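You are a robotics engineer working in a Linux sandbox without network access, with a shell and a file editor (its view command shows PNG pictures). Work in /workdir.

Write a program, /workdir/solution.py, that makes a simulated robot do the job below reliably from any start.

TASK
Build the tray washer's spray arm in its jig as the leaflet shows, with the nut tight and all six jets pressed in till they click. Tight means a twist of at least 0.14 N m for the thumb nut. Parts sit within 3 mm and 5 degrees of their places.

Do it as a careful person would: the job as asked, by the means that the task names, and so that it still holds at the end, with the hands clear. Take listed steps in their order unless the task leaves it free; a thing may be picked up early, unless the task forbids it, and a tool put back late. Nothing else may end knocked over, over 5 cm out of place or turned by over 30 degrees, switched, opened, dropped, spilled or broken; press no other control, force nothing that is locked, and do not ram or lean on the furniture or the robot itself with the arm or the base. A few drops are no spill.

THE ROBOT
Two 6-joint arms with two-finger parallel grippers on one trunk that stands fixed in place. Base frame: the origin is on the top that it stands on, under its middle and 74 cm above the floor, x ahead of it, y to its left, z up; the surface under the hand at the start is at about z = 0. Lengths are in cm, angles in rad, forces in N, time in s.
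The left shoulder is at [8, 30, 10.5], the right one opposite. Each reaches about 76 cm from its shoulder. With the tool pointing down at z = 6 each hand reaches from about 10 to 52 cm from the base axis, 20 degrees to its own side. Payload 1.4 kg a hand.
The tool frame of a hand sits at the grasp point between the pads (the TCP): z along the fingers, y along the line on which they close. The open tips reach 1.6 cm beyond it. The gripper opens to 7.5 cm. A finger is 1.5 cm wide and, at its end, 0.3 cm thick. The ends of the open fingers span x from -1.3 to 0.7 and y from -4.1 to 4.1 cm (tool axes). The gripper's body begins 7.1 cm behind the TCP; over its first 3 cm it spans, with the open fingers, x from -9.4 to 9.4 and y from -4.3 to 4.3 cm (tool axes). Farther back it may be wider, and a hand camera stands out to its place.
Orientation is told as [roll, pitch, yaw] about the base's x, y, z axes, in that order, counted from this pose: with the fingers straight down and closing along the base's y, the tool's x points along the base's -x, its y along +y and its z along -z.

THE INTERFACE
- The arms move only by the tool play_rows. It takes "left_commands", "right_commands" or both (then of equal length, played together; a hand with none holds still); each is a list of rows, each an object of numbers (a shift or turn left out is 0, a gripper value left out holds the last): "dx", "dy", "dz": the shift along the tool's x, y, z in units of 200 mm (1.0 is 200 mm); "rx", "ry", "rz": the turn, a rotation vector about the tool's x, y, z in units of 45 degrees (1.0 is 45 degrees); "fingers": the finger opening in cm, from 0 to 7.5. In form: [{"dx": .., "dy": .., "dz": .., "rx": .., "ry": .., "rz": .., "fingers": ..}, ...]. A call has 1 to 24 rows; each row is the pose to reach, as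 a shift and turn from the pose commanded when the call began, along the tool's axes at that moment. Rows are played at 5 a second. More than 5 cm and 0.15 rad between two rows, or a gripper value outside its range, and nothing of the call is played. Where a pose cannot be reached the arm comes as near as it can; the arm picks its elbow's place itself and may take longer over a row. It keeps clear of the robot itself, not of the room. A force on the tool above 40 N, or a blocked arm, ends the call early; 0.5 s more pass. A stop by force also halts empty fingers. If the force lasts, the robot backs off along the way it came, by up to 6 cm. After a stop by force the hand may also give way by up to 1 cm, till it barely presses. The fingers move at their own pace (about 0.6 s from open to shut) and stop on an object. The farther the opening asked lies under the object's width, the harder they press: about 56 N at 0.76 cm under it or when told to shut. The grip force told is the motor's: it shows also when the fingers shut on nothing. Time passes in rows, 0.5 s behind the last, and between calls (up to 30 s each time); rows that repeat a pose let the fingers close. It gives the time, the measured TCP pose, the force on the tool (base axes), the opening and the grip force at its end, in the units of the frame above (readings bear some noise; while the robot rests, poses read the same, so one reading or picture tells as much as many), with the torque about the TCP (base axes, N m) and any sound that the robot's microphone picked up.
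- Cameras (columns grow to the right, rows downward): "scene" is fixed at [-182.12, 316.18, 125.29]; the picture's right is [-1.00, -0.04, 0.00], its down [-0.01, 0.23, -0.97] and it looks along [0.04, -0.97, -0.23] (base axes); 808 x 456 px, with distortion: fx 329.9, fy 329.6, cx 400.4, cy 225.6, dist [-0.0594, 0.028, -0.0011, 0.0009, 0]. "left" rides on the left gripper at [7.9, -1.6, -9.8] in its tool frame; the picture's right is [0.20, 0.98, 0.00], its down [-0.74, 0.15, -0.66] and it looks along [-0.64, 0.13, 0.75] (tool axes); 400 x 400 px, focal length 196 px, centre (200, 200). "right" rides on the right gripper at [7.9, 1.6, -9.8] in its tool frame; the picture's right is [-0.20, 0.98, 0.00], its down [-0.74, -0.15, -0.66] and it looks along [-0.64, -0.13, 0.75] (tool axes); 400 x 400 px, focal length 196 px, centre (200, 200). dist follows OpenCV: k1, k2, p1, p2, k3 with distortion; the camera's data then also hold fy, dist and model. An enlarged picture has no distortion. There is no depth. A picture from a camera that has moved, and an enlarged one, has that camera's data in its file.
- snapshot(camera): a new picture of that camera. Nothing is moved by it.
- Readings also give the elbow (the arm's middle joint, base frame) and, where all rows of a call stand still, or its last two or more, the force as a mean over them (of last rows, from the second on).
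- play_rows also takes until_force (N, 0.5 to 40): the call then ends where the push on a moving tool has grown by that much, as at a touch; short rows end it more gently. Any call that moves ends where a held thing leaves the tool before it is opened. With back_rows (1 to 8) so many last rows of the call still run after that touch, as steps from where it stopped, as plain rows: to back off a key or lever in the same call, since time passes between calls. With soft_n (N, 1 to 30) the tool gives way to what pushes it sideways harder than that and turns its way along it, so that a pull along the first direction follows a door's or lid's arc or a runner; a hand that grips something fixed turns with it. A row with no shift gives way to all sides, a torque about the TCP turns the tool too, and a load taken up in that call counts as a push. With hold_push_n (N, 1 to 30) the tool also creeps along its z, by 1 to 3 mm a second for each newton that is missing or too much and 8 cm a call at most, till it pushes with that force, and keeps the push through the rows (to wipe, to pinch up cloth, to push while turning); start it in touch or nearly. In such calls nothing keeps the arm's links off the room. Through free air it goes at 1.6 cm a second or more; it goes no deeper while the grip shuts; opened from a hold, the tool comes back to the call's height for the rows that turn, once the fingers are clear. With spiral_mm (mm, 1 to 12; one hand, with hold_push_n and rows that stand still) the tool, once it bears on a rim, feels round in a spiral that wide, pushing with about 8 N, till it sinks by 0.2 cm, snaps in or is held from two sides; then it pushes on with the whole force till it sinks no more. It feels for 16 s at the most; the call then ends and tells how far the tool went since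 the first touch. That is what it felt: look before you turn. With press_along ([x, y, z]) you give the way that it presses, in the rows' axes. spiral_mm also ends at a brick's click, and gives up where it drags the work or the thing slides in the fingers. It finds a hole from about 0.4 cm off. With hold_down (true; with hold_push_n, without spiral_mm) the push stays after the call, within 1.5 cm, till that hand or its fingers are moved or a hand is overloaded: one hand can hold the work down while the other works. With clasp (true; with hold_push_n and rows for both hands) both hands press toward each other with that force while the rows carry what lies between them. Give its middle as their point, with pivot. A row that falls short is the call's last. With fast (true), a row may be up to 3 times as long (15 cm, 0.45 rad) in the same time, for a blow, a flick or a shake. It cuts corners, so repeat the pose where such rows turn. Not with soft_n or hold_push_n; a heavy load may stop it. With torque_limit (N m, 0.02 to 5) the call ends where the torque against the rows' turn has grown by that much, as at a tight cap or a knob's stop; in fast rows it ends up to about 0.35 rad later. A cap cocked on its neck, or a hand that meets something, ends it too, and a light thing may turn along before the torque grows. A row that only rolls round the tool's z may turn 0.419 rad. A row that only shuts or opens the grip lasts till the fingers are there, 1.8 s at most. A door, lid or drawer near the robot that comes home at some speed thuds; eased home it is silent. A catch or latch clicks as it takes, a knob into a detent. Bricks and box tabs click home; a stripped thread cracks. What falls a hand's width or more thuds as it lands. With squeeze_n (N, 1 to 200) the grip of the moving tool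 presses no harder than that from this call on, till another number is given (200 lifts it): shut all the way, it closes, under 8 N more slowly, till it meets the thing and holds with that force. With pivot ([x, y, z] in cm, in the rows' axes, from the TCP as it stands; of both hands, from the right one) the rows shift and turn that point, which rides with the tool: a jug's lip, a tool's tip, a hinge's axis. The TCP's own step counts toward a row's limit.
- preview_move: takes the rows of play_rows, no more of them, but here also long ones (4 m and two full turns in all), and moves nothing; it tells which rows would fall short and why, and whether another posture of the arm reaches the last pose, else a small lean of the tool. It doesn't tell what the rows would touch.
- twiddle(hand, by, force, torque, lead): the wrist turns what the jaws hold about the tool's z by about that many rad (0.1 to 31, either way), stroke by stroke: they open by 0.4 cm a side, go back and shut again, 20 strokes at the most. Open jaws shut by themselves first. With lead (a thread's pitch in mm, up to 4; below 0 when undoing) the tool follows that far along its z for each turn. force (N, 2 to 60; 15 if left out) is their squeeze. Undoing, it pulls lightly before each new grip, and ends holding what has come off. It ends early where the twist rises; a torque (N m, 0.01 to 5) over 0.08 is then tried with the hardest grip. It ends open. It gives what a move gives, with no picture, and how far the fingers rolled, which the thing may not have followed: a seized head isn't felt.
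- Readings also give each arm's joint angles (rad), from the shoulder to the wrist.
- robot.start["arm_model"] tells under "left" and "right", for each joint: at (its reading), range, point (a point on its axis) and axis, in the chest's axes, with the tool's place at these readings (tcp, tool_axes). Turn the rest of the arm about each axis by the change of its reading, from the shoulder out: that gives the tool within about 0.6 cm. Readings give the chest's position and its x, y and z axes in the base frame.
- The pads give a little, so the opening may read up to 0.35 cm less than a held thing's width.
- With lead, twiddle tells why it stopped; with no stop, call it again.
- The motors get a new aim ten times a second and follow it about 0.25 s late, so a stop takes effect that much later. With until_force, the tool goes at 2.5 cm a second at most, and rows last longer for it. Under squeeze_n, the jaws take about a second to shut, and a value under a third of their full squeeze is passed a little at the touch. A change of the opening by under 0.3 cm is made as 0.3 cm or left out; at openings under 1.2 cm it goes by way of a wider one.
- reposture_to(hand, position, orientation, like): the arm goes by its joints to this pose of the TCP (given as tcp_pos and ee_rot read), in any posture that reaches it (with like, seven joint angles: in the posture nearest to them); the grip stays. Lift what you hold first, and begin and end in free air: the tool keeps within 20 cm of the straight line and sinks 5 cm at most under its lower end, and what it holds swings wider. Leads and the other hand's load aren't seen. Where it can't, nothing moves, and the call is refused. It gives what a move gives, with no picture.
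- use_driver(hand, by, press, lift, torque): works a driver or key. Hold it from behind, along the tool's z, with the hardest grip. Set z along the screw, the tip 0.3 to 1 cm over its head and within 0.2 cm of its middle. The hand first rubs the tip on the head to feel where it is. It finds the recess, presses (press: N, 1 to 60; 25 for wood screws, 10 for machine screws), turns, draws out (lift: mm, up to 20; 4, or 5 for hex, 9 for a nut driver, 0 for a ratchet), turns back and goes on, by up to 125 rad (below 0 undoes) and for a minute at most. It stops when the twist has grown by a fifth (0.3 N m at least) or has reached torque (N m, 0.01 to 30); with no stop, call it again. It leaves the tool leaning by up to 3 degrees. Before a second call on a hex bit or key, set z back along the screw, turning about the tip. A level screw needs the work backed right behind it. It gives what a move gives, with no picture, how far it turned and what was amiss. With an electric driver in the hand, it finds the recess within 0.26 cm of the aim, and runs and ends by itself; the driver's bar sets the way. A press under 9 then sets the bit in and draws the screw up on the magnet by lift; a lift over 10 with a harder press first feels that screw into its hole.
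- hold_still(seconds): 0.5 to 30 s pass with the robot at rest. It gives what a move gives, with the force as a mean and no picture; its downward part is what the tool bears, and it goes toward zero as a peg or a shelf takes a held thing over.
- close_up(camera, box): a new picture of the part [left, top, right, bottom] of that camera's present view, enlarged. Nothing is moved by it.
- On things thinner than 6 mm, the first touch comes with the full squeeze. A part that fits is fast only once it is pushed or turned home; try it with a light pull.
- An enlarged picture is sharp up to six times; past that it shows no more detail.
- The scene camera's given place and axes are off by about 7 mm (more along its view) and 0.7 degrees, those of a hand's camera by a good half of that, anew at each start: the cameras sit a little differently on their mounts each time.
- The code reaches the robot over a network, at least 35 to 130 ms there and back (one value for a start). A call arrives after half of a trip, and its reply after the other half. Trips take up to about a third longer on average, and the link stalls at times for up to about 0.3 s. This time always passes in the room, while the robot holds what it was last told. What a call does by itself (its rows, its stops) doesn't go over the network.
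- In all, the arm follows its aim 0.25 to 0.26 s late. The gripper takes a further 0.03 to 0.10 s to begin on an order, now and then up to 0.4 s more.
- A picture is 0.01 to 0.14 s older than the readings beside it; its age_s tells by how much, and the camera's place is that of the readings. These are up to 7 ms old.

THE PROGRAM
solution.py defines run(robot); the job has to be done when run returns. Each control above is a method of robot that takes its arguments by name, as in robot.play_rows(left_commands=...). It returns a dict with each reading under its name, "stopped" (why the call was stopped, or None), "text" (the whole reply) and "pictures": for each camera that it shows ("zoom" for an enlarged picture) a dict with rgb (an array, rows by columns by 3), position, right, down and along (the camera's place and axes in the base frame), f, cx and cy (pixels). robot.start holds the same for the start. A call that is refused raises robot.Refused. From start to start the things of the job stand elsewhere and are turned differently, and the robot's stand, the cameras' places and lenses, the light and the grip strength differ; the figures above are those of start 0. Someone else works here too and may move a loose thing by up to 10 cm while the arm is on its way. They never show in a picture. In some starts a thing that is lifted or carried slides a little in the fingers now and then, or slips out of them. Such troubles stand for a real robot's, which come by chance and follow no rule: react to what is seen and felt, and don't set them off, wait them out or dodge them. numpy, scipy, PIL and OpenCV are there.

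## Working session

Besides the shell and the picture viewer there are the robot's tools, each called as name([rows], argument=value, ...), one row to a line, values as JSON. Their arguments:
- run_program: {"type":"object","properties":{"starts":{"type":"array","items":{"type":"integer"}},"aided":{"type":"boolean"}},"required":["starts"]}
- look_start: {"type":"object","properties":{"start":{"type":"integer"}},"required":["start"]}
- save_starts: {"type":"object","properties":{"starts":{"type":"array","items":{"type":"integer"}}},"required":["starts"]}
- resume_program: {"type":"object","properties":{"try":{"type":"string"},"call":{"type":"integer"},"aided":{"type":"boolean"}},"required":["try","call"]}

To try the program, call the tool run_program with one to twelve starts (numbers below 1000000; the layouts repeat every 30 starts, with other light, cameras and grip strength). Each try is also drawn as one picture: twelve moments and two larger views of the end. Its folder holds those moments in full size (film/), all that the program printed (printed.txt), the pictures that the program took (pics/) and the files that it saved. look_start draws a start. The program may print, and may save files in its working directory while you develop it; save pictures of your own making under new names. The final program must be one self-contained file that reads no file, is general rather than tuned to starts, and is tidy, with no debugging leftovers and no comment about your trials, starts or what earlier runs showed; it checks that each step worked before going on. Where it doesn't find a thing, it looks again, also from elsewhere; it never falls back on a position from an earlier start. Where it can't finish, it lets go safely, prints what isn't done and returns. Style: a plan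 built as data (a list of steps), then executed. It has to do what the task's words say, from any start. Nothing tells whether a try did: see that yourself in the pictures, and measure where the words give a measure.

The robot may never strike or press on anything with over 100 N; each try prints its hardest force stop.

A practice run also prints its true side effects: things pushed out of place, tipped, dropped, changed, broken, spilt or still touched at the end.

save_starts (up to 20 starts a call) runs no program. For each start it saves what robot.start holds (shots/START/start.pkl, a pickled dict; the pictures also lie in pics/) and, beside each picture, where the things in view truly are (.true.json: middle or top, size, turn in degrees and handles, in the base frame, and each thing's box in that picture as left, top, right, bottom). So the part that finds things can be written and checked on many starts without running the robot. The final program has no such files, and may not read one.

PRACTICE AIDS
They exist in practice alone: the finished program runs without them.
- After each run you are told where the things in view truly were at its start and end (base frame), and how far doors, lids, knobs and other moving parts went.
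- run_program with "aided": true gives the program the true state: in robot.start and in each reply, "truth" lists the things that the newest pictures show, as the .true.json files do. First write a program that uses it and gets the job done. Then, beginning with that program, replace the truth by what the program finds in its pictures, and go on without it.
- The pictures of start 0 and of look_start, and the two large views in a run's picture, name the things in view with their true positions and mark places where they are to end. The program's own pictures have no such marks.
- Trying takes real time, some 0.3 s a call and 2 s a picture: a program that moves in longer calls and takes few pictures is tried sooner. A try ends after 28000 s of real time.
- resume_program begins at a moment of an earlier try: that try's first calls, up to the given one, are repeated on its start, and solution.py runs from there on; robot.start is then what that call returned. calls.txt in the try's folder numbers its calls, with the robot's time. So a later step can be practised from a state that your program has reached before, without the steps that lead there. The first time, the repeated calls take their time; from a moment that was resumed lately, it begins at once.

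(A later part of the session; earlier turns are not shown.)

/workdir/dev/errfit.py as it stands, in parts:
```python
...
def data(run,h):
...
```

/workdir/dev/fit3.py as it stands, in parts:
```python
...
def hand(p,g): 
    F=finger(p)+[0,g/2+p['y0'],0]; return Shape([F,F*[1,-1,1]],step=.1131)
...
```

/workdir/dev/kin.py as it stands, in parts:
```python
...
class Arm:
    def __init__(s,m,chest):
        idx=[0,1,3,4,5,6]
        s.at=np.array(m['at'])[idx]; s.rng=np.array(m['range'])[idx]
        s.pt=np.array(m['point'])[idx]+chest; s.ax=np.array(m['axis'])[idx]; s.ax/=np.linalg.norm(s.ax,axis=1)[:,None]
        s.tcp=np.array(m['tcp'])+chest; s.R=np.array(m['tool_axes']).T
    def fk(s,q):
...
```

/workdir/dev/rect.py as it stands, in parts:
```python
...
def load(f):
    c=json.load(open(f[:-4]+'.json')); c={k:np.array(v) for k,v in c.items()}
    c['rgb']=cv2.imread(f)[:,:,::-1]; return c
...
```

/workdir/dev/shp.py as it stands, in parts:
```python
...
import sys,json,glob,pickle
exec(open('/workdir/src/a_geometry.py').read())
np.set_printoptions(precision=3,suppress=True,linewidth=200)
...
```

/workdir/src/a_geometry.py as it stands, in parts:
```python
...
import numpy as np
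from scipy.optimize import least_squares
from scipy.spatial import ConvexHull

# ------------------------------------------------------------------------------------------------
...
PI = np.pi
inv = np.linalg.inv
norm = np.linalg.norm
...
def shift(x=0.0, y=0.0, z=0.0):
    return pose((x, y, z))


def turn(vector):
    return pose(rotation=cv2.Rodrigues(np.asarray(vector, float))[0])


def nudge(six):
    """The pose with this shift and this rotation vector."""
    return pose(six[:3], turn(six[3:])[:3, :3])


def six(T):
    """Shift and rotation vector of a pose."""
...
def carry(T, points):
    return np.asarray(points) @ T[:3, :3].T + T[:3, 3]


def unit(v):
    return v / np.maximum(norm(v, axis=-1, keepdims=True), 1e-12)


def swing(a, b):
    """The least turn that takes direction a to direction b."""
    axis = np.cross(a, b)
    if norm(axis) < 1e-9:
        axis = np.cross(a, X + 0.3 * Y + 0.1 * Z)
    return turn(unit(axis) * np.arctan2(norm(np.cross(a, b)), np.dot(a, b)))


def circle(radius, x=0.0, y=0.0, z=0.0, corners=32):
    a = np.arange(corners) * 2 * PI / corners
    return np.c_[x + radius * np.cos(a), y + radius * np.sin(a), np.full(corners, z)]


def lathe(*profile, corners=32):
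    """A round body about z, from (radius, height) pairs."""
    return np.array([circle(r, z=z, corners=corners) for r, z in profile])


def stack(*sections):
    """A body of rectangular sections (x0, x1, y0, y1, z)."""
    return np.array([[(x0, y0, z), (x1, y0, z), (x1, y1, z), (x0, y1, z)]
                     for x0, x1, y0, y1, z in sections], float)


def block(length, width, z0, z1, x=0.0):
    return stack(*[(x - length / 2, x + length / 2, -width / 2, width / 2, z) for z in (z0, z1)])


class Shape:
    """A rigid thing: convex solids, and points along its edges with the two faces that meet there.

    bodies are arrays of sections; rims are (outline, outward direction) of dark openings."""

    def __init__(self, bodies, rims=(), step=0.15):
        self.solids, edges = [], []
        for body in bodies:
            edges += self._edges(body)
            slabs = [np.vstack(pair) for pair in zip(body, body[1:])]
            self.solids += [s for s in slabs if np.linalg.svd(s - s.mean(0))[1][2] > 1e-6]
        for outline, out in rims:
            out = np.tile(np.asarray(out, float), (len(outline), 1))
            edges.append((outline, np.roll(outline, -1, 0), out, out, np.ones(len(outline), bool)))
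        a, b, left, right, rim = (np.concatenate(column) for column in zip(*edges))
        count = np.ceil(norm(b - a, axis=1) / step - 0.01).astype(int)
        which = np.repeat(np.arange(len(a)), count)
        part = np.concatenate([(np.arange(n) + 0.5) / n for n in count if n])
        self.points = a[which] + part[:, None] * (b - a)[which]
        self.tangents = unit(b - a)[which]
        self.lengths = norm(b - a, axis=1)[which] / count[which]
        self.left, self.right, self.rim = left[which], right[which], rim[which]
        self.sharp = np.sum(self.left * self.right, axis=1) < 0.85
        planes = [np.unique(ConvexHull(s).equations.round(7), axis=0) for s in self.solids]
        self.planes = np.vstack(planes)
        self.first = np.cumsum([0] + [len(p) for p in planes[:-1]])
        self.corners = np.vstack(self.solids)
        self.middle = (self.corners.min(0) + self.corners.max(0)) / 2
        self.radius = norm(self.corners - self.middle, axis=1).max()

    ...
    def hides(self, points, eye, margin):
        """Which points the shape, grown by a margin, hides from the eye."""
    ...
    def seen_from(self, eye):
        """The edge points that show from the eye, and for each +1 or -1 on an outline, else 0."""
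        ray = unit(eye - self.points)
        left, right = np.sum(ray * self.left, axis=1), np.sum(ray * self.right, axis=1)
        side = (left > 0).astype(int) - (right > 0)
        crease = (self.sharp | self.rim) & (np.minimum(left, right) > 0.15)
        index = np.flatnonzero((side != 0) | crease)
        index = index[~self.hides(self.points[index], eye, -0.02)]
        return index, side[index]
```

View /tmp/m.png

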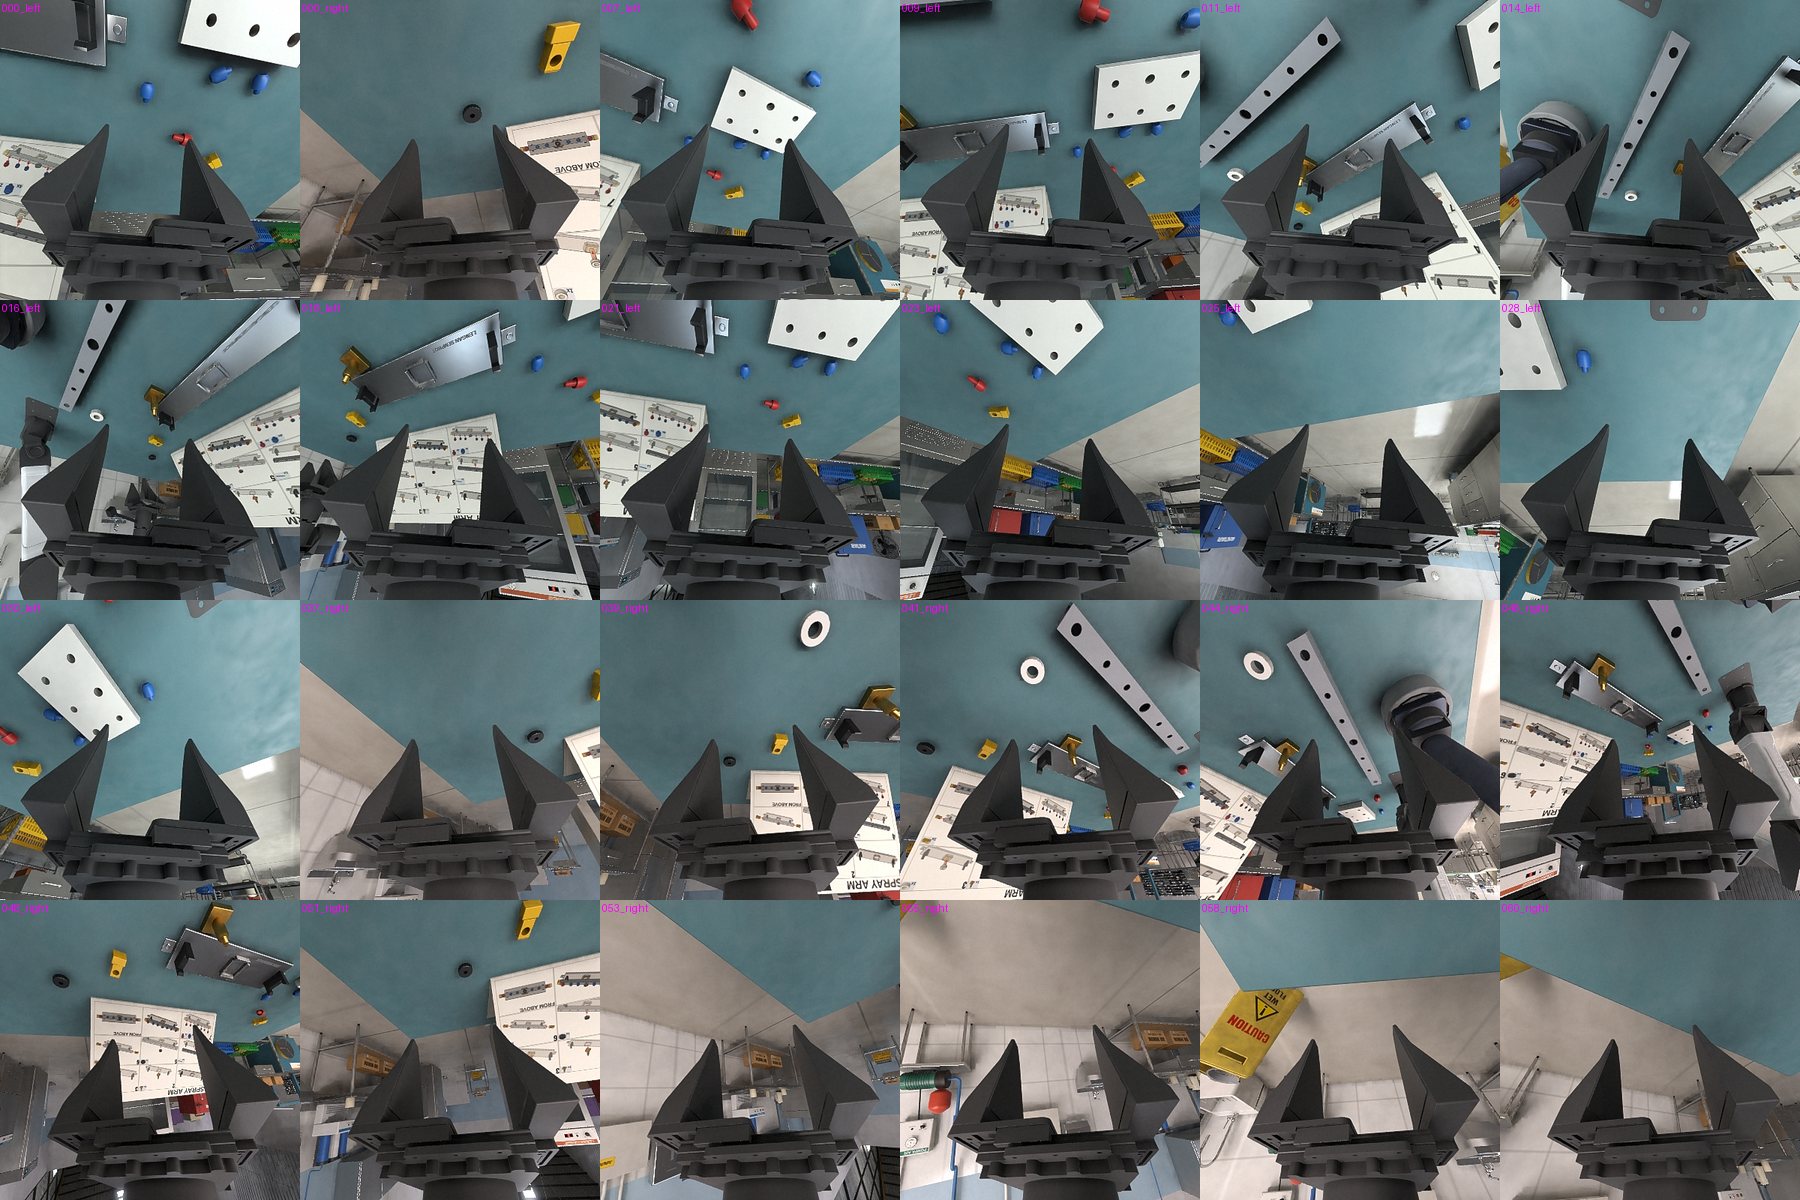

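```bash
cd /workdir && python3 - <<'EOF'
s=open('src/a_geometry.py').read()
s=s.replace('''from scipy.optimize import least_squares
from scipy.spatial import ConvexHull
''','''from scipy.spatial import ConvexHull
''')
s=s.replace('''def swing(a, b):''','''def squared(matrix):
    """The rotation nearest to a matrix."""
    u, _, v = np.linalg.svd(matrix)
    return u @ v


def ramp(value, low, high):
    return np.clip((value - low) / (high - low), 0, 1)


def swing(a, b):''')
s=s.replace('''        self.sharp = np.sum(self.left * self.right, axis=1) < 0.85
''','''        self.sharp = np.sum(self.left * self.right, axis=1) < 0.85
        self.outward = unit(self.left + self.right)
''')
s=s.replace('''        """The edge points that show from the eye, and for each +1 or -1 on an outline, else 0."""
        ray = unit(eye - self.points)
        left, right = np.sum(ray * self.left, axis=1), np.sum(ray * self.right, axis=1)
        side = (left > 0).astype(int) - (right > 0)
        crease = (self.sharp | self.rim) & (np.minimum(left, right) > 0.15)
        index = np.flatnonzero((side != 0) | crease)
        index = index[~self.hides(self.points[index], eye, -0.02)]
        return index, side[index]''','''        """The edge points that show from the eye, and which of them lie on an outline."""
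        ray = unit(eye - self.points)
        left, right = np.sum(ray * self.left, axis=1), np.sum(ray * self.right, axis=1)
        outline = (left > 0) != (right > 0)
        crease = (self.sharp | self.rim) & (np.minimum(left, right) > 0.15)
        index = np.flatnonzero((outline | crease) & self.visible)
        index = index[~self.hides(self.points[index], eye, -0.02)]
        return index, outline[index]''')
s=s.replace('''    def __init__(self, bodies, rims=(), step=0.15):''','''    def __init__(self, bodies, rims=(), step=0.15, visible=lambda x, y, z: True):''')
s=s.replace('''        self.outward = unit(self.left + self.right)
''','''        self.outward = unit(self.left + self.right)
        self.visible = visible(*self.points.T)
''')
s=s.replace('''    bodies are arrays of sections; rims are (outline, outward direction) of dark openings."""''','''    bodies are arrays of sections; rims are (outline, outward direction) of dark openings; visible
    tells the points at which an edge stands out in pictures."""''')
open('src/a_geometry.py','w').write(s)
EOF
cat > src/b_models.py <<'EOF'


# ------------------------------------------------------------------------------------------------
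# The things of the job and the gripper
# ------------------------------------------------------------------------------------------------

LYING = turn(Y * PI / 2)            # takes a body about z to one about x
PLATE, SEAT, TUBE_SIDE, TUBE_END = 1.2, 3.8, 2.6, 18.0
HOLES = {"blue jet": (-10.5, -5.5, 5.5, 10.5), "red jet": (-16.2, 16.2)}
JETS = {"blue jet": dict(tip=0.31, stem=0.446, length=0.875, radius=0.95, body=1.27, cap=0.555),
        "red jet": dict(tip=0.44, stem=0.58, length=1.8, radius=1.1, body=1.31, cap=0.69)}
JET_HEIGHT = 1.8                    # from a jet's shoulder to its top
PLUG, HEAD = 3.3, 1.5               # lengths of a stopper's two parts
TIP = 1.35                          # the fingers' ends on the tool's z


def jet_shape(tip, stem, length, radius, body, cap):
    return Shape([lathe((tip, -length), (stem, 1.3 * (stem - tip) - length), (stem, 0), (radius, 0),
                        (radius, body), (cap, JET_HEIGHT), corners=24)])


def stopper_shape():
    sections = [(0.91, 1.28, -HEAD), (0.91, 1.28, 0), (0.94, 0.955, 0), (0.94, 0.955, PLUG - 0.3),
                (0.79, 0.8, PLUG)]
    body = stack(*[(-h, h, -w, w, z) for h, w, z in sections])
    return Shape([carry(LYING, body)], [(circle(0.67, x=1.88, z=0.94), Z)])


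def tube_shape():
    half = TUBE_SIDE / 2
    holes = [(0, 0.85)] + [(x, JETS[k]["stem"] + 0.03) for k in HOLES for x in HOLES[k]]
    rims = [(circle(r, x=x, z=TUBE_SIDE, corners=24), Z) for x, r in holes]
    for end in (-1, 1):
        bore = block(2.0, 2.0, 0, 1)[0]
        rims.append((carry(shift(end * TUBE_END, 0, half) @ LYING, bore), end * X))
    return Shape([block(2 * TUBE_END, TUBE_SIDE, 0, TUBE_SIDE)], rims, step=0.25)


def jig_shape():
    wall = stack((1.88, 2.49, -1.87, 1.87, PLATE), (1.88, 2.49, -1.87, 1.87, 1.81),
                 (2.14, 2.49, -1.87, 1.87, 2.19))
    seat = stack((12.94, 14.13, -1.395, 1.395, PLATE), (12.94, 14.13, -1.395, 1.395, SEAT))
    ear = stack((12.94, 14.13, 1.395, 2.1, PLATE), (12.94, 14.13, 1.395, 2.1, 4.73),
                (12.94, 14.13, 1.8, 2.1, 5.37))
    end = [seat, ear, ear * [1, -1, 1], block(2.3, 2.36, 0, 0.39, x=16.15)]
    bodies = [block(30, 7.96, 0, PLATE)] + [carry(turn(Z * k * PI / 2), wall) for k in range(4)]
    bodies += [carry(turn(Z * k * PI), body) for k in range(2) for body in end]
    return Shape(bodies, step=0.25, visible=lambda x, y, z: z > 0.2)


def gripper_shape(gap):
    """Both fingers at an opening."""
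    sections = [(0.0, 0.7, -0.52, 0, 0, 0.285), (2.725, 0.71, -2.83, 0.04, 0.07, 0.77),
                (5.1, 0.75, -4.97, 0.1, 0.235, 1.73), (7.04, 0.88, -9.3, 0.35, 0.67, 2.4),
                (8.05, 0.88, -9.3, 0.35, 0.67, 2.4)]
    finger = np.array([[(far, inner_far, -back), (near, inner, -back), (near, outer, -back),
                        (far, outer, -back)]
                       for back, near, far, inner, inner_far, outer in sections])
    finger += [0, gap / 2, TIP]
    return Shape([finger, finger * [1, -1, 1]], step=0.25, visible=lambda x, y, z: z > -6.3)


PALM = Shape([stack((-9.4, 1.3, -5.6, 5.6, -11.0), (-9.4, 1.3, -5.6, 5.6, -6.6))], step=1.0)

SHAPES = {
    "jig": jig_shape(),
    "tube": tube_shape(),
    "axle": Shape([block(3.6, 3.6, 0, 1.38),
                   lathe((0.8, 1.38), (0.8, 5.13), (0.68, 5.25), (0.39, 5.25), (0.39, 6.68),
                         (0.27, 6.8), corners=24)]),
    "ring": Shape([lathe((1.6, 0), (1.6, 1.2))], [(circle(0.85, z=1.2), Z)]),
    "nut": Shape([lathe((0.87, 0), (0.87, 0.5), (1.47, 0.5), (1.47, 1.6))],
                 [(circle(0.43, z=1.6, corners=16), Z)]),
    "stopper": stopper_shape(),
    "holder": Shape([block(15.2, 10, 0, 2.4)], step=0.4),
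    "leaflet": Shape([stack((-9.65, 9.65, -21, 21, 0), (5.3, 5.9, -21, 21, 26.5))], step=1.0,
                     visible=lambda x, y, z: x < -9.5 + 0.565 * z),
    **{kind: jet_shape(**size) for kind, size in JETS.items()},
}
COLOURS = {"axle": "yellow", "stopper": "yellow", "blue jet": "blue", "red jet": "red",
           "ring": "white", "nut": "black"}
COUNTS = {"axle": 1, "ring": 1, "nut": 1, "stopper": 2, "blue jet": 4, "red jet": 2}
RESTING = {"stopper": shift(z=0.94),
           **{kind: shift(-0.6, 0, size["radius"]) @ LYING for kind, size in JETS.items()}}


def resting(kind, x, y, yaw, z=0.0):
    """The pose of a thing that lies on a level top."""
    return shift(x, y, z) @ turn(Z * yaw) @ RESTING.get(kind, np.eye(4))
EOF
cat > src/c_estimation.py <<'EOF'


# ------------------------------------------------------------------------------------------------
# Kinematics and estimation
# ------------------------------------------------------------------------------------------------

def rotations(axis, angles):
    K = np.cross(np.eye(3), axis)
    angles = np.asarray(angles)[..., None, None]
    return np.eye(3) + np.sin(angles) * K + (1 - np.cos(angles)) * (K @ K)


def angle_about(axis, a, b):
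    """The turn about an axis that takes a toward b."""
    return np.arctan2(np.cross(a, b) @ axis, np.sum(a * b, -1) - (a @ axis) * (b @ axis))


class Chain:
    """The kinematics of an arm, for one posture or many at once."""

    USED = [0, 1, 3, 4, 5, 6]

    def __init__(self, model, chest):
        self.at, self.range, point, axis = (np.array(model[key], float)[self.USED]
                                            for key in ("at", "range", "point", "axis"))
        self.point, self.axis = carry(chest, point), unit(axis) @ chest[:3, :3].T
        self.tool = chest @ pose(model["tcp"], squared(np.array(model["tool_axes"]).T))
        self.wrist = self.point[5] + self.axis[5] * (self.axis[5] @ (self.point[4] - self.point[5]))
        self.wrist_in_tool = inv(self.tool) @ np.r_[self.wrist, 1]

    def hinge(self, joint, angles):
        T = np.zeros(np.shape(angles) + (4, 4))
        T[..., :3, :3] = rotations(self.axis[joint], angles)
        T[..., :3, 3] = self.point[joint] - T[..., :3, :3] @ self.point[joint]
        T[..., 3, 3] = 1
        return T

    def links(self, q):
        hinges = [self.hinge(j, q[..., j] - self.at[j]) for j in range(6)]
        return list(itertools.accumulate(hinges, np.matmul))

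    def forward(self, q):
        return self.links(q)[-1] @ self.tool

    def inverse(self, T):
        """The joint angles with the elbow up; nan where the arm is too short."""
        point, axis, across = self.point, self.axis, self.axis[1]
        x0, z0 = self.tool[:3, 0], self.tool[:3, 2]
        wrist = (T @ self.wrist_in_tool)[..., :3]
        base = angle_about(axis[0], self.wrist - point[0], wrist - point[0])
        T = self.hinge(0, -base) @ T
        x, z, wrist = T[..., :3, 0], T[..., :3, 2], (T @ self.wrist_in_tool)[..., :3]
        sign = np.sign(across @ np.cross(axis[4], z0))
        side = np.arcsin(np.clip(sign * z @ across, -1, 1)) - np.arcsin(sign * z0 @ across)
        pitch = angle_about(across, rotations(axis[4], side) @ z0, z)
        reach = wrist + rotations(across, pitch) @ (point[3] - self.wrist) - point[1]
        upper, lower = point[2] - point[1], point[3] - point[2]
        cosine = (np.sum(reach ** 2, -1) - upper @ upper - lower @ lower) / (
            2 * norm(upper) * norm(lower))
        elbow = np.arccos(np.where(abs(cosine) < 1, cosine, np.nan))
        elbow = elbow - angle_about(across, upper, lower)
        shoulder = angle_about(across, upper + rotations(across, elbow) @ lower, reach)
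        back = rotations(axis[4], -side) @ rotations(across, -pitch)
        roll = angle_about(axis[5], x0, (back @ x[..., None])[..., 0])
        return self.at + np.stack([base, shoulder, elbow, pitch - shoulder - elbow, side, roll], -1)

    def room(self, q):
        """How far the joints are from their nearest limit."""
        room = np.minimum(q - self.range[:, 0], self.range[:, 1] - q)
        room[..., 2] -= 0.35
        return np.nan_to_num(room.min(-1), nan=-1.0)


class Estimate:
    """A pose, or six joint errors, with a block in the belief's covariance."""

    def __init__(self, belief, value, spread):
        self.belief, self.value = belief, value
        self.index = len(belief.covariance) + np.arange(6)
        belief.covariance = np.pad(belief.covariance, (0, 6))
        belief.estimates.append(self)
        self.loosen(spread)

    def correct(self, step):
        self.value = self.value + step if self.value.ndim == 1 else self.value @ nudge(step)

    def loosen(self, spread, axes=np.eye(3)):
        """Adds doubt: standard deviations along and about these axes."""
        root = np.kron(np.eye(2), axes) * spread
        self.belief.covariance[np.ix_(self.index, self.index)] += root @ root.T

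    def fade(self, kept):
        """Keeps only a part of each error."""
        self.belief.covariance[self.index] *= np.reshape(kept, (-1, 1))
        self.belief.covariance[:, self.index] *= kept


class Belief:
    """An iterated Kalman filter over all estimates."""

    def __init__(self):
        self.estimates, self.covariance = [], np.zeros((0, 0))

    @staticmethod
    def slopes(function, estimates):
        value, columns = function(), []
        for estimate in estimates:
            kept = estimate.value
            for step in 1e-4 * np.eye(6):
                estimate.correct(step)
                columns.append((function() - value) / 1e-4)
                estimate.value = kept
        return value, np.array(columns).T, np.concatenate([e.index for e in estimates])

    def doubt(self, relation, estimates):
        """The covariance of a pose that depends on some estimates."""
        back = inv(relation())
        _, J, index = self.slopes(lambda: six(back @ relation()), estimates)
        return J @ self.covariance[np.ix_(index, index)] @ J.T

    def absorb(self, residuals, estimates, widths=(np.inf, np.inf)):
        """Takes in residuals that should be 0 with variance 1; one round for each outlier width."""
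        P, total = self.covariance, np.zeros(len(self.covariance))
        for width in widths:
            r, J, index = self.slopes(residuals, estimates)
            weighed = J.T / (1 + (r / width) ** 2) ** 2
            information = weighed @ J
            gain = P[:, index] @ inv(np.eye(len(index)) + information @ P[np.ix_(index, index)])
            step = gain @ weighed @ (J @ total[index] - r) - total
            total += step
            for estimate in self.estimates:
                estimate.correct(step[estimate.index])
        P = P - gain @ information @ P[index]
        self.covariance = (P + P.T) / 2


class Thing(Estimate):
    """A thing in the room; its estimate is in the base frame, or in that of the holding hand."""

    def __init__(self, belief, kind, place, spread):
        super().__init__(belief, place, np.zeros(6))
        self.kind, self.shape, self.hand, self.fitted = kind, SHAPES[kind], None, False
        self.put(place, spread)

    def put(self, place, spread, hand=None):
        """Starts the estimate anew; spread is along and about the axes of the frame it is in."""
        self.value, self.hand = place, hand
        self.fade(np.zeros(6))
        self.loosen(spread, place[:3, :3].T)

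    @property
    def pose(self):
        return self.hand.pose @ self.value if self.hand else self.value

    @property
    def middle(self):
        return carry(self.pose, self.shape.middle)
EOF
cat > /tmp/t1.py <<'EOF'
import pickle,time
for f in 'a_geometry b_models c_estimation'.split(): exec(open(f'/workdir/src/{f}.py').read())
d=pickle.load(open('/workdir/shots/0/start.pkl','rb'))
for h in('left','right'):
    C=Chain(d['arm_model'][h],pose(d['chest position'],np.array(d['chest axes']).T))
    q=np.random.uniform([-2,-1,.4,-1.5,.3,-2],[2,1.2,2.6,1.5,2.8,2],(2000,6))
    t=time.time(); T=C.forward(q); q2=C.inverse(T); print(time.time()-t)
    e=abs(q2-q).max(1); ok=e<.05; print(ok.mean(),np.median(e),abs(C.forward(q2[ok])-T[ok]).max(),np.median(abs(C.forward(q2[ok])-T[ok]).max((1,2))),C.wrist_in_tool)
    t=time.time(); [C.inverse(T[0]) for i in range(100)]; t1=time.time(); [C.forward(q[0]) for i in range(100)]; print(t1-t,time.time()-t1)
print({k:(len(s.points),len(s.planes)) for k,s in SHAPES.items()})
t=time.time(); g=gripper_shape(3); print(time.time()-t,len(g.points),len(g.planes))
print(d['pictures']['left']['position'],d['pictures']['left']['right'],d['pictures']['left']['f'],d['pictures']['left'].keys())
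EOF
python3 /tmp/t1.py
```

```text
0.007981300354003906
0.8205 5.15168523844145e-05 0.0017181215841333142 0.0006334439772786027 [-4.40843960e+00  2.01406111e-03 -1.66281285e+01  1.00000000e+00]
0.04922056198120117 0.02756047248840332
0.011552095413208008
0.8315 0.00010220255718967897 0.005420747648145152 0.0013913644552943083 [-4.40536654e+00  4.38457008e-03 -1.66262182e+01  1.00000000e+00]
0.04799342155456543 0.028179407119750977
{'jig': (2012, 126), 'tube': (896, 6), 'axle': (1432, 110), 'ring': (512, 34), 'nut': (800, 68), 'stopper': (448, 18), 'holder': (276, 6), 'leaflet': (326, 6), 'blue jet': (792, 104), 'red jet': (960, 104)}
0.0033240318298339844 966 54
[32.01 28.09 22.25] [-0.2033  0.9791 -0.0013] 196.3 dict_keys(['position', 'right', 'down', 'along', 'f', 'cx', 'cy', 'age_s', 'rgb'])
```

```bash
cd /workdir && cat >> src/c_estimation.py <<'EOF'


def camera_pose(data):
    return pose(data["position"], squared(np.array([data[k] for k in ("right", "down", "along")]).T))


class Arm:
    """The readings of one arm, and the estimates of their errors."""

    PLAY = 0.0023                   # how far the base joint may trail its motor
    DRIFT = np.array([0.002, 0.003, 0.003, 0.003, 0.003, 0.003])    # errors that vary with posture

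    def __init__(self, belief, start, name):
        self.name, self.side, self.play = name, 1 if name == "left" else -1, 0.0
        chest = pose(start["chest position"], np.array(start["chest axes"]).T)
        self.chain = Chain(start["arm_model"][name], chest)
        self.joints = self.drift_joints = self.chain.at
        self.note(start)
        self.told_mount = inv(self.read) @ camera_pose(start["pictures"][name])
        self.mount = Estimate(belief, self.told_mount, (0.3, 0.3, 0.7, 0.006, 0.006, 0.006))
        self.offset = Estimate(belief, np.zeros(6), 0.05)
        self.drift = Estimate(belief, np.zeros(6), self.DRIFT)
        self.estimates = [self.offset, self.drift, self.mount]

    def note(self, reply):
        """Takes over the readings of a reply."""
        roll, pitch, yaw = reply[self.name + "_ee_rot"]
        self.read = (pose(reply[self.name + "_tcp_pos"]) @ turn(Z * yaw) @ turn(Y * pitch)
                     @ turn(X * roll) @ turn(Y * PI))
        coarse = np.array(reply[self.name + "_joint angles"])[Chain.USED]
        fine = self.chain.inverse(self.read)
        joints = fine if abs(fine - coarse).max() < 0.03 else coarse
        self.play = np.clip(self.play - joints[0] + self.joints[0], -self.PLAY, self.PLAY)
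        self.joints = joints
        self.gap, self.grip = reply[self.name + "_finger_gap"], reply[self.name + "_finger_force"]
        self.force = np.array(reply[self.name + "_force"])

    def wander(self, joints):
        """Forgets of the drift as much as the way to this posture calls for."""
        way = abs(joints - self.drift_joints)
        kept = np.exp(-way / 0.15 - way.max() / 0.6)
        self.drift.value, self.drift_joints = self.drift.value * kept, joints
        self.drift.fade(kept)
        self.drift.loosen(self.DRIFT * np.sqrt(1 - kept ** 2))

    def pose_at(self, joints, play=0.0):
        """Where the tool truly is at these joint readings."""
        return self.chain.forward(joints + self.offset.value + self.drift.value + play * np.eye(6)[0])

    def joints_for(self, poses):
        """The joint readings at which the tool truly has these poses."""
        return self.chain.inverse(poses) - self.offset.value - self.drift.value

    @property
    def pose(self):
        return self.pose_at(self.joints, self.play)
EOF
cat > src/d_pictures.py <<'EOF'


# ------------------------------------------------------------------------------------------------
# Pictures, and fitting shapes to their edges
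# ------------------------------------------------------------------------------------------------

def belongs(tones, colour):
    """How far tones (log brightness, log red to green, log blue to green) are of a colour."""
    red, blue = tones[..., 1], tones[..., 2]
    if colour == "red":
        return ramp(red, 0.3, 0.6) * ramp(blue + 0.5 * red, -0.1, 0.2)
    if colour == "blue":
        return ramp(blue, 0.18, 0.36)
    if colour == "yellow":
        return ramp(-blue - 0.5 * abs(red), 0.15, 0.4)
    return ramp(red, -0.24, -0.12)


def sample(image, pixels):
    pixels = pixels.astype(np.float32)
    flat = pixels.reshape(len(pixels), -1, 2)
    found = cv2.remap(image, flat, None, cv2.INTER_LINEAR, borderMode=cv2.BORDER_REPLICATE)
    return found.reshape(pixels.shape[:-1] + image.shape[2:])


class Picture:
    """A picture of a hand's camera, with the arm's state at that moment."""

    def __init__(self, arm, data):
        self.arm, self.gap, self.play = arm, arm.gap, arm.play
        self.joints = arm.chain.inverse(camera_pose(data) @ inv(arm.told_mount))
        self.rgb, self.f = np.ascontiguousarray(data["rgb"]), data["f"]
        self.centre, self.size = np.array([data["cx"], data["cy"]]) - 0.5, len(self.rgb)
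        self.levels = {}

    @property
    def camera(self):
        return self.arm.pose_at(self.joints, self.play) @ self.arm.mount.value

    def tones(self, level):
        if level not in self.levels:
            logs = np.log(cv2.GaussianBlur(self.rgb.astype(np.float32), (0, 0), 0.65 * level) + 8)
            red, green, blue = cv2.split(logs)
            self.levels[level] = cv2.merge([(red + green + blue) / 3, red - green, blue - green])
        return self.levels[level]

    def project(self, points):
        """Pixels of points in the camera's frame."""
        return points[..., :2] / np.maximum(points[..., 2:], 0.5) * self.f + self.centre

    def rays(self, pixels):
        return np.c_[(pixels - self.centre) / self.f, np.ones(len(pixels))]

    def inside(self, pixels, margin=0):
        return (pixels.min(-1) >= margin) & (pixels.max(-1) <= self.size - 1 - margin)

    def gripper(self):
        """The gripper's shapes with their poses in the camera's frame."""
        T = inv(self.arm.mount.value)
        return [(gripper_shape(self.gap), T), (PALM, T)]

    def cover(self, shapes, grow=0):
        """The pixels that these (shape, pose in the camera's frame) cover."""
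        mask = np.zeros((self.size, self.size), np.uint8)
        for shape, T in shapes:
            for solid in shape.solids:
                corners = carry(T, solid)
                if corners[:, 2].max() > 1:
                    hull = cv2.convexHull(np.round(self.project(corners)).astype(np.int32))
                    cv2.fillConvexPoly(mask, hull, 1)
        return cv2.dilate(mask, np.ones((2 * grow + 1,) * 2)) > 0

    def room(self):
        """The pixels that show the room and not the gripper."""
        mask = ~self.cover(self.gripper(), 5)
        mask[int(0.76 * self.size):] = False
        return mask


class Edges:
    """The edges of a shape that should show in a picture, at one pose in the camera's frame."""

    def __init__(self, picture, shape, colour, T, blockers):
        self.picture, self.colour = picture, colour
        index, outline = shape.seen_from(inv(T)[:3, 3])
        points = carry(T, shape.points[index])
        keep = picture.inside(picture.project(points), 3) & (points[:, 2] > 2)
        for other, place in blockers:
            back = inv(place)
            keep[keep] = ~other.hides(carry(back, points[keep]), back[:3, 3], 0.06)
        self.index, self.outline, self.points = index[keep], outline[keep], points[keep]
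        self.place(shape, T)

    def place(self, shape, T):
        picture, index, R = self.picture, self.index, T[:3, :3]
        points = self.points = carry(T, shape.points[index])
        self.pixels, self.scale = picture.project(points), picture.f / points[:, 2]
        slope = np.concatenate([np.tile(np.eye(2), (len(index), 1, 1)),
                                -points[:, :2, None] / points[:, 2:, None]], axis=2)
        slope = self.scale[:, None, None] * slope @ R
        along = (slope @ shape.tangents[index, :, None])[..., 0]
        normals = unit(along[:, ::-1] * [-1, 1])
        out = np.sum(normals * (slope @ shape.outward[index, :, None])[..., 0], axis=1)
        self.normals = normals * np.where(out < 0, -1, 1)[:, None]
        self.lengths = shape.lengths[index] * norm(along, axis=1)
        self.motion = np.concatenate([slope, np.cross(shape.points[index, None], slope)], axis=2)
        self.slopes = (self.normals[:, None] @ self.motion)[:, 0]
        self.weights = np.minimum(self.lengths / 8, 1) * np.where(self.outline, 1, 0.6)

    def fitness(self, inner, outer, outline):
        """How well the tones on both sides of an edge suit the shape's colour."""
        fitness = belongs(inner, self.colour)
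        if self.colour in ("red", "blue", "yellow"):
            fitness = fitness * (1 - 0.85 * belongs(outer, self.colour))
        return np.where(outline, 0.15 + 0.85 * fitness, 0.7)

    def sweep(self, doubt):
        """Tries the poses that the doubt allows; gives the best step, its score and its level."""
        root = np.linalg.cholesky(doubt + 1e-10 * np.eye(6))
        moves = self.slopes @ root
        spread, ways = np.linalg.eigh(moves.T * self.weights @ moves / self.weights.sum())
        spread, ways = np.sqrt(abs(spread[::-1])), ways[:, ::-1]
        for level in (1, 2, 4, 8):
            counts = np.round(2.5 * spread[:3] / level)
            if np.prod(2 * counts + 1) < 2500 and spread[3] < 2 * level:
                break
        counts = np.minimum(counts, (20, 15, 3))
        grid = np.array(list(itertools.product(*[np.arange(-n, n + 1) for n in counts])))
        grid = grid * np.maximum(level / spread[:3], 2.5 / (counts + 1))
        steps = grid @ (root @ ways[:, :3]).T
        some = slice(None, None, 1 + len(self.index) // 130)
        pixels = self.pixels[some, None] + steps @ self.motion[some].transpose(0, 2, 1)
        across = 1.3 * level * self.normals[some, None]
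        inner, outer = (sample(self.picture.tones(level), pixels + s * across) for s in (-1, 1))
        strength = np.tanh(norm(inner - outer, axis=-1) / 0.3)
        strength *= self.fitness(inner, outer, self.outline[some, None])
        weights = self.weights[some] / self.weights[some].sum()
        scores = weights @ strength - 0.008 * np.sum(grid ** 2, axis=1)
        return steps[scores.argmax()], scores.max(), level

    def search(self, level, reach=4):
        """For each point, the way along its normal to the likeliest edge, and a weight."""
        steps = np.arange(-reach - 2, reach + 3)
        line = self.pixels[:, None] + level * steps[:, None] * self.normals[:, None]
        aside = 1.5 * level * self.normals[:, None, ::-1] * [-1, 1]
        tones = sum(sample(self.picture.tones(level), line + s * aside) for s in (-1, 0, 1)) / 3
        change = norm(tones[:, 2:] - tones[:, :-2], axis=-1)
        before, here, after = change[:, :-2], change[:, 1:-1], change[:, 2:]
        strength = np.tanh(here / 0.2) * (here >= before) * (here > after) * (here > 0.035)
        strength *= self.fitness(tones[:, :-4], tones[:, 4:], self.outline[:, None])
        best = (strength * np.exp(-1.2 * (steps[2:-2] / reach) ** 2)).argmax(1)
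        before, here, after, strength = (a[np.arange(len(best)), best]
                                         for a in (before, here, after, strength))
        between_pixels = 0.5 * (before - after) / np.minimum(before - 2 * here + after, -1e-6)
        return level * (best - reach + np.clip(between_pixels, -0.5, 0.5)), strength


class Fit:
    """A shape fitted to a picture, starting from a pose in the camera's frame and its covariance.

    quality is the share of the expected edges that was found, evidence their length in pixels."""

    def __init__(self, picture, shape, colour, prior, doubt, blockers):
        self.pose, self.quality, self.evidence, self.expected = prior, 0.0, 0.0, 0.0
        edges = Edges(picture, shape, colour, prior, blockers)
        self.expected = edges.lengths.sum()
        if self.expected < 30:
            return
        step, _, first = edges.sweep(doubt)
        self.pose = prior @ nudge(step)
        stiffness = inv(doubt + 1e-10 * np.eye(6))
        for level in [k for k in (8, 4, 2) if k <= max(first, 2)] + [1, 1]:
            edges = Edges(picture, shape, colour, self.pose, blockers)
            if edges.lengths.sum() < 30:
                return
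            for reach in (4, 3):
                ways, strength = edges.search(level, reach)
                J, step, astray = edges.slopes, np.zeros(6), six(inv(prior) @ self.pose)
                for width in (4, 2, 1.2):
                    misses = ways - J @ step
                    weights = strength * edges.weights / (0.5 * level) ** 2
                    weights = weights / (1 + (misses / (width * level)) ** 2) ** 2
                    self.information = J.T * weights @ J
                    step = np.linalg.solve(self.information + stiffness,
                                           J.T @ (weights * ways) - stiffness @ astray)
                self.pose = self.pose @ nudge(step)
                edges.place(shape, self.pose)
        misses = ways - J @ step
        self.pull = J.T @ (weights * misses)
        found = ramp(strength, 0.1, 0.4) / (1 + (misses / (0.8 + 0.02 * edges.scale)) ** 4)
        self.quality = found @ edges.weights / edges.weights.sum()
        self.evidence = found @ edges.lengths
        self.strain = (astray + step) @ stiffness @ (astray + step)
        self.size = norm(edges.points.std(0))
        self.sight = inv(self.pose) @ np.r_[edges.points.mean(0), 1], inv(self.pose)[:3, 3]

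    def residuals(self):
        """A function of the true pose that is zero if the fit is right, with the model's errors
        allowed for."""
        middle, eye = self.sight[0][:3], self.sight[1]
        ray = (middle - eye) * 0.012 / (1.5 + self.size)
        floor = np.diag([0.015 ** 2] * 3 + [(0.001 + 0.01 / self.size) ** 2] * 3)
        floor[:3, :3] += np.outer(ray, ray)
        lever = np.eye(6)
        lever[:3, 3:] = np.cross(np.eye(3), middle)
        soften = inv(np.eye(6) + self.information @ lever @ floor @ lever.T)
        values, vectors = np.linalg.eigh(soften @ self.information)
        values = np.sqrt(np.maximum(values, 1e-6))
        aim, back = vectors.T @ soften @ self.pull / values, inv(self.pose)
        return lambda T: values * (vectors.T @ six(back @ T)) - aim
EOF
cat > dev/lib.py <<'EOF'
import pickle,time,glob,sys,os,json
for f in sorted(glob.glob('/workdir/src/[a-y]_*.py')): exec(compile(open(f).read(),f,'exec'))
np.set_printoptions(precision=2,suppress=True,linewidth=200)
def draw(p,items,sc=1,gamma=.75):
    im=cv2.resize((255*(p.rgb/255.)**gamma).astype(np.uint8),None,fx=sc,fy=sc,interpolation=cv2.INTER_CUBIC)
    for S,T,bl in items:
        e=Edges(p,S,None,T,bl)
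        for u in e.pixels: cv2.circle(im,tuple(np.round((u+0.5)*sc-0.5).astype(int)),0 if sc==1 else 1,(0,255,0),-1)
    return im
def save(ims,cols=1,f='/tmp/m.png',size=None):
    ims=[cv2.resize(i,(size,size*i.shape[0]//i.shape[1]),interpolation=cv2.INTER_AREA) if size else i for i in ims]
    while len(ims)%cols: ims.append(0*ims[0])
    cv2.imwrite(f,np.vstack([np.hstack(ims[i:i+cols]) for i in range(0,len(ims),cols)])[:,:,::-1])
def load(run):
    log=pickle.load(open(run+'/log.pkl','rb')); st=log[0][2]; B=Belief(); A={h:Arm(B,st,h) for h in('left','right')}
    P=[Picture(A[h],st['pictures'][h]) for h in A]; Zs=[]; truth={}
    for n,kw,r in log:
        if 'left_tcp_pos' in r:
            for a in A.values(): a.note(r)
        for t in r.get('truth',[]): truth[(t['name'],tuple(t['centre']))]=t
        if n in('snapshot','close_up'): (P if n=='snapshot' else Zs).append(Picture(A[kw['camera']],list(r['pictures'].values())[0]))
    return B,A,P,Zs,list(truth.values())
EOF
cat > /tmp/t2.py <<'EOF'
exec(open('/workdir/dev/lib.py').read())
ims=[]
for n in range(8):
    B,A,P,Zs,truth=load(f'/workdir/runs/011_start{n}')
    for h,a in A.items():
        t=time.time(); o=[]
        for p in [p for p in P if p.arm is a][:1]+[p for p in Zs if p.arm is a][::-1]:
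            rel=lambda: inv(a.mount.value)
            F=Fit(p,gripper_shape(p.gap),'grey',rel(),B.doubt(rel,[a.mount]),[])
            r=F.residuals(); B.absorb(lambda:r(rel()),[a.mount]); o.append('%.2f'%F.quality+str(six(inv(a.told_mount)@a.mount.value)*[1,1,1,57,57,57]))
            if n in(0,4): ims.append(draw(p,[(gripper_shape(p.gap),rel(),[])]))
        print(n,h,*o,np.sqrt(np.diag(B.covariance)[a.mount.index])*[1,1,1,57,57,57],'%.2f'%(time.time()-t))
save(ims,4)
EOF
python3 /tmp/t2.py
```

```text
0 left 0.77[ 0.17 -0.12 -0.33 -0.01 -0.26 -0.12] 0.81[ 0.15 -0.11 -0.35 -0.05 -0.2  -0.13] 0.87[ 0.17 -0.09 -0.35 -0.   -0.26 -0.1 ] [0.03 0.03 0.02 0.12 0.11 0.1 ] 0.13
0 right 0.77[-0.2  -0.11 -0.53 -0.    0.02  0.13] 0.81[-0.18 -0.1  -0.55 -0.06 -0.04  0.16] 0.88[-0.18 -0.1  -0.55 -0.05 -0.04  0.16] [0.03 0.03 0.02 0.12 0.11 0.1 ] 0.09
1 left 0.77[ 0.28  0.29 -0.13 -0.02 -0.21 -0.36] 0.80[ 0.25  0.3  -0.15 -0.02 -0.12 -0.37] 0.86[ 0.28  0.31 -0.16 -0.   -0.19 -0.35] [0.03 0.03 0.02 0.12 0.12 0.1 ] 0.06
1 right 0.76[ 0.11 -0.07  0.37  0.29  0.07 -0.26] 0.80[ 0.12 -0.04  0.34  0.36  0.05 -0.28] 0.90[ 0.12 -0.02  0.34  0.41  0.05 -0.28] [0.03 0.03 0.02 0.12 0.12 0.1 ] 0.06
2 left 0.78[ 0.2   0.15  0.34  0.04 -0.06 -0.48] 0.83[ 0.17  0.18  0.32  0.11  0.05 -0.56] 0.87[ 0.17  0.19  0.33  0.15  0.05 -0.56] [0.03 0.03 0.02 0.12 0.12 0.1 ] 0.05
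2 right 0.76[-0.38  0.15 -0.23  0.08 -0.05  0.14] 0.81[-0.36  0.16 -0.26  0.05 -0.12  0.18] 0.87[-0.36  0.17 -0.25  0.06 -0.12  0.18] [0.03 0.03 0.02 0.12 0.12 0.1 ] 0.06
3 left 0.80[ 0.23  0.19 -0.06 -0.28 -0.05  0.03] 0.82[ 0.21  0.22 -0.09 -0.25  0.06  0.05] 0.86[ 0.22  0.23 -0.1  -0.21  0.01  0.09] [0.03 0.03 0.02 0.12 0.12 0.1 ] 0.06
3 right 0.71[ 0.14 -0.37 -0.12  0.13  0.21  0.05] 0.80[ 0.16 -0.33 -0.17  0.14  0.14  0.07] 0.89[ 0.18 -0.31 -0.18  0.2   0.07  0.08] [0.03 0.03 0.02 0.12 0.12 0.11] 0.06
4 left 0.78[-0.13 -0.29  1.12  0.14 -0.4   0.14] 0.86[-0.16 -0.27  1.11  0.16 -0.25  0.15] 0.85[-0.16 -0.27  1.12  0.17 -0.27  0.17] [0.03 0.02 0.02 0.12 0.12 0.1 ] 0.08
4 right 0.78[0.02 0.04 0.7  0.12 0.22 0.2 ] 0.84[0.03 0.07 0.68 0.17 0.19 0.21] 0.92[0.01 0.08 0.68 0.21 0.25 0.19] [0.03 0.02 0.02 0.12 0.12 0.1 ] 0.10
5 left 0.78[ 0.23 -0.15 -0.18  0.04  0.13  0.17] 0.84[ 0.21 -0.13 -0.2   0.09  0.19  0.24] 0.87[ 0.23 -0.11 -0.21  0.16  0.15  0.28] [0.03 0.03 0.02 0.12 0.12 0.1 ] 0.05
5 right 0.75[ 0.07 -0.01 -0.42  0.07  0.13  0.26] 0.78[ 0.06  0.03 -0.47  0.13  0.21  0.3 ] 0.86[ 0.05  0.05 -0.49  0.19  0.25  0.31] [0.03 0.03 0.02 0.12 0.12 0.1 ] 0.06
6 left 0.78[-0.09 -0.41 -0.06  0.12 -0.09  0.05] 0.84[-0.1  -0.39 -0.11  0.07 -0.05  0.08] 0.89[-0.09 -0.37 -0.12  0.12 -0.09  0.1 ] [0.03 0.03 0.02 0.12 0.12 0.1 ] 0.06
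6 right 0.75[-0.22 -0.11 -0.81  0.16  0.03  0.24] 0.80[-0.17 -0.1  -0.83  0.15 -0.1   0.31] 0.88[-0.16 -0.08 -0.85  0.2  -0.15  0.34] [0.03 0.03 0.02 0.12 0.11 0.1 ] 0.06
7 left 0.84[ 0.36  0.44  0.36  0.12 -0.13 -0.21] 0.78[ 0.32  0.47  0.33  0.17  0.04 -0.24] 0.86[ 0.33  0.48  0.32  0.2   0.01 -0.23] [0.03 0.03 0.02 0.12 0.12 0.1 ] 0.05
7 right 0.78[-0.18  0.2  -0.82  0.29  0.21  0.09] 0.79[-0.15  0.22 -0.85  0.32  0.11  0.12] 0.87[-0.13  0.24 -0.86  0.37  0.06  0.15] [0.03 0.03 0.02 0.12 0.11 0.1 ] 0.06
```

```bash
cd /workdir && cat > src/e_finding.py <<'EOF'


# ------------------------------------------------------------------------------------------------
# Finding things in the pictures of a survey
# ------------------------------------------------------------------------------------------------

def calibrate_joints(belief, pictures):
    """Estimates the joints' offsets from points of the room that show in two pictures."""
    sift, features = cv2.SIFT_create(contrastThreshold=0.02), []
    for picture in pictures:
        grey = cv2.cvtColor(picture.rgb, cv2.COLOR_RGB2GRAY)
        points, marks = sift.detectAndCompute(grey, picture.room().astype(np.uint8))
        features.append((picture.rays(np.array([p.pt for p in points]).reshape(-1, 2)), marks))
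    matches = []
    for (i, (a, marks_a)), (j, (b, marks_b)) in itertools.combinations(enumerate(features), 2):
        if min(len(a), len(b)) > 5 and norm((pictures[i].camera - pictures[j].camera)[:3, 3]) > 3:
            pairs = cv2.BFMatcher().knnMatch(marks_a, marks_b, 2)
            good = [m for m, second in pairs if m.distance < 0.72 * second.distance]
            if len(good) > 5:
                matches += [np.r_[i, j, a[m.queryIdx], b[m.trainIdx]] for m in good]
    matches = np.array(matches)

    def misses():
        cameras = np.array([picture.camera for picture in pictures])
        first, second = cameras[matches[:, 0].astype(int)], cameras[matches[:, 1].astype(int)]
        a = (first[:, :3, :3] @ matches[:, 2:5, None])[..., 0]
        b = (second[:, :3, :3] @ matches[:, 5:8, None])[..., 0]
        base = unit(first[:, :3, 3] - second[:, :3, 3])
        lines = np.c_[(np.cross(base, a)[:, None] @ second[:, :3, :2])[:, 0],
                      (np.cross(base, b)[:, None] @ first[:, :3, :2])[:, 0]]
        return pictures[0].f * np.sum(np.cross(base, a) * b, axis=1) / norm(lines, axis=1)

    estimates = [e for arm in {p.arm: None for p in pictures} for e in (arm.offset, arm.mount)]
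    belief.absorb(lambda: misses() / 4, estimates, widths=(8, 4, 2, 1, 0.5, 0.4, 0.4))
    return np.mean(abs(misses()) < 1.5), len(matches)
EOF
cat > /tmp/t3.py <<'EOF'
exec(open('/workdir/dev/lib.py').read())
def boot(n):
    B,A,P,Zs,truth=load(f'/workdir/runs/011_start{n}')
    for h,a in A.items():
        for p in [p for p in P if p.arm is a][:1]+[p for p in Zs if p.arm is a][::-1]:
            rel=lambda: inv(a.mount.value)
            F=Fit(p,gripper_shape(p.gap),'grey',rel(),B.doubt(rel,[a.mount]),[])
            r=F.residuals(); B.absorb(lambda:r(rel()),[a.mount])
    t=time.time(); q=calibrate_joints(B,P); print(n,q,'%.1f'%(time.time()-t),*[(np.degrees(a.offset.value),np.degrees(np.sqrt(np.diag(B.covariance)[a.offset.index]))) for a in A.values()])
    return B,A,P,Zs,truth
if __name__=='__main__':
  ims=[]
  for n in range(8):
    B,A,P,Zs,truth=boot(n)
    xs,ys=np.meshgrid(np.arange(85,-15,-.25),np.arange(75,-75,-.25),indexing='ij'); G=np.stack([xs,ys,0*xs+1],-1)
    acc=np.zeros(xs.shape+(3,)); W=np.zeros(xs.shape)+1e-30
    for p in P:
        c=carry(inv(p.camera),G); uv=p.project(c); ok=p.inside(uv)&(c[...,2]>3)&(sample(p.room().astype(np.float32),uv)>.99)
        w=ok/norm(c,axis=-1)**6; acc+=w[...,None]*sample(p.rgb,uv); W+=w
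    im=(acc/W[...,None]).astype(np.uint8)
    for t in truth: cv2.circle(im,(int((75-t['centre'][1])*4),int((85-t['centre'][0])*4)),2,(255,0,255),-1)
    ims.append(im)
  save(ims,3)
EOF
python3 /tmp/t3.py
```

```text
0 (np.float64(0.4827387802071346), 1738) 2.2 (array([-2.53,  0.69, -0.77,  2.8 ,  2.33, -0.86]), array([0.63, 0.76, 1.15, 0.89, 0.29, 0.46])) (array([ 4.03,  1.04, -1.82, -5.65, -0.43,  1.86]), array([0.59, 0.76, 1.22, 1.06, 0.34, 0.43]))
1 (np.float64(0.3767605633802817), 2272) 2.2 (array([-1.34,  0.45, -0.67,  1.67,  0.15,  6.79]), array([0.77, 1.2 , 1.44, 1.17, 0.46, 0.74])) (array([ 0.41,  0.74, -0.54,  0.18, -0.27,  0.19]), array([0.61, 0.61, 0.82, 0.71, 0.23, 0.31]))
2 (np.float64(0.28970495919648465), 3186) 2.4 (array([ 0.7 ,  0.37, -0.44,  1.85,  0.84, -3.79]), array([0.53, 0.54, 0.87, 0.67, 0.19, 0.25])) (array([ 0.08,  0.57, -0.54,  2.13, -1.14, -1.15]), array([0.49, 0.87, 0.98, 0.79, 0.26, 0.41]))
3 (np.float64(0.345088161209068), 2382) 2.1 (array([-0.25,  0.27, -0.61,  3.11, -0.88,  1.33]), array([0.69, 0.78, 0.9 , 0.81, 0.27, 0.41])) (array([-2.43,  0.9 , -0.89,  0.45,  0.9 , -3.5 ]), array([0.73, 1.18, 1.12, 0.92, 0.24, 0.4 ]))
4 (np.float64(0.34755043227665705), 1735) 3.4 (array([-4.22,  1.31,  0.13,  2.17, -1.52, -0.55]), array([0.91, 1.45, 1.53, 1.5 , 0.28, 0.35])) (array([ 2.69,  0.91, -1.74, -5.03,  1.28, -3.09]), array([1.07, 0.73, 1.21, 1.05, 0.3 , 0.39]))
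5 (np.float64(0.39677829588808816), 2359) 3.1 (array([ 0.02,  0.88, -0.97, -0.92, -2.94, -2.71]), array([0.64, 0.78, 1.14, 0.93, 0.31, 0.47])) (array([-0.71,  0.29, -0.6 , -0.23,  1.21, -1.52]), array([0.6 , 0.78, 0.98, 0.85, 0.27, 0.39]))
6 (np.float64(0.3874614594039055), 2919) 2.3 (array([-1.01,  0.15, -0.21,  0.65, -0.31, -2.19]), array([0.55, 0.64, 0.96, 0.8 , 0.23, 0.35])) (array([ 1.03,  0.43, -0.98, -1.89, -2.36,  1.06]), array([0.48, 0.54, 0.83, 0.7 , 0.22, 0.31]))
7 (np.float64(0.33429394812680113), 2429) 2.2 (array([-0.44,  0.42, -0.97, -0.13,  0.31, -2.22]), array([0.59, 0.86, 1.  , 0.9 , 0.28, 0.39])) (array([ 1.02,  0.3 , -0.74, -2.82, -1.33, -2.44]), array([0.64, 0.74, 1.02, 0.83, 0.28, 0.38]))
```

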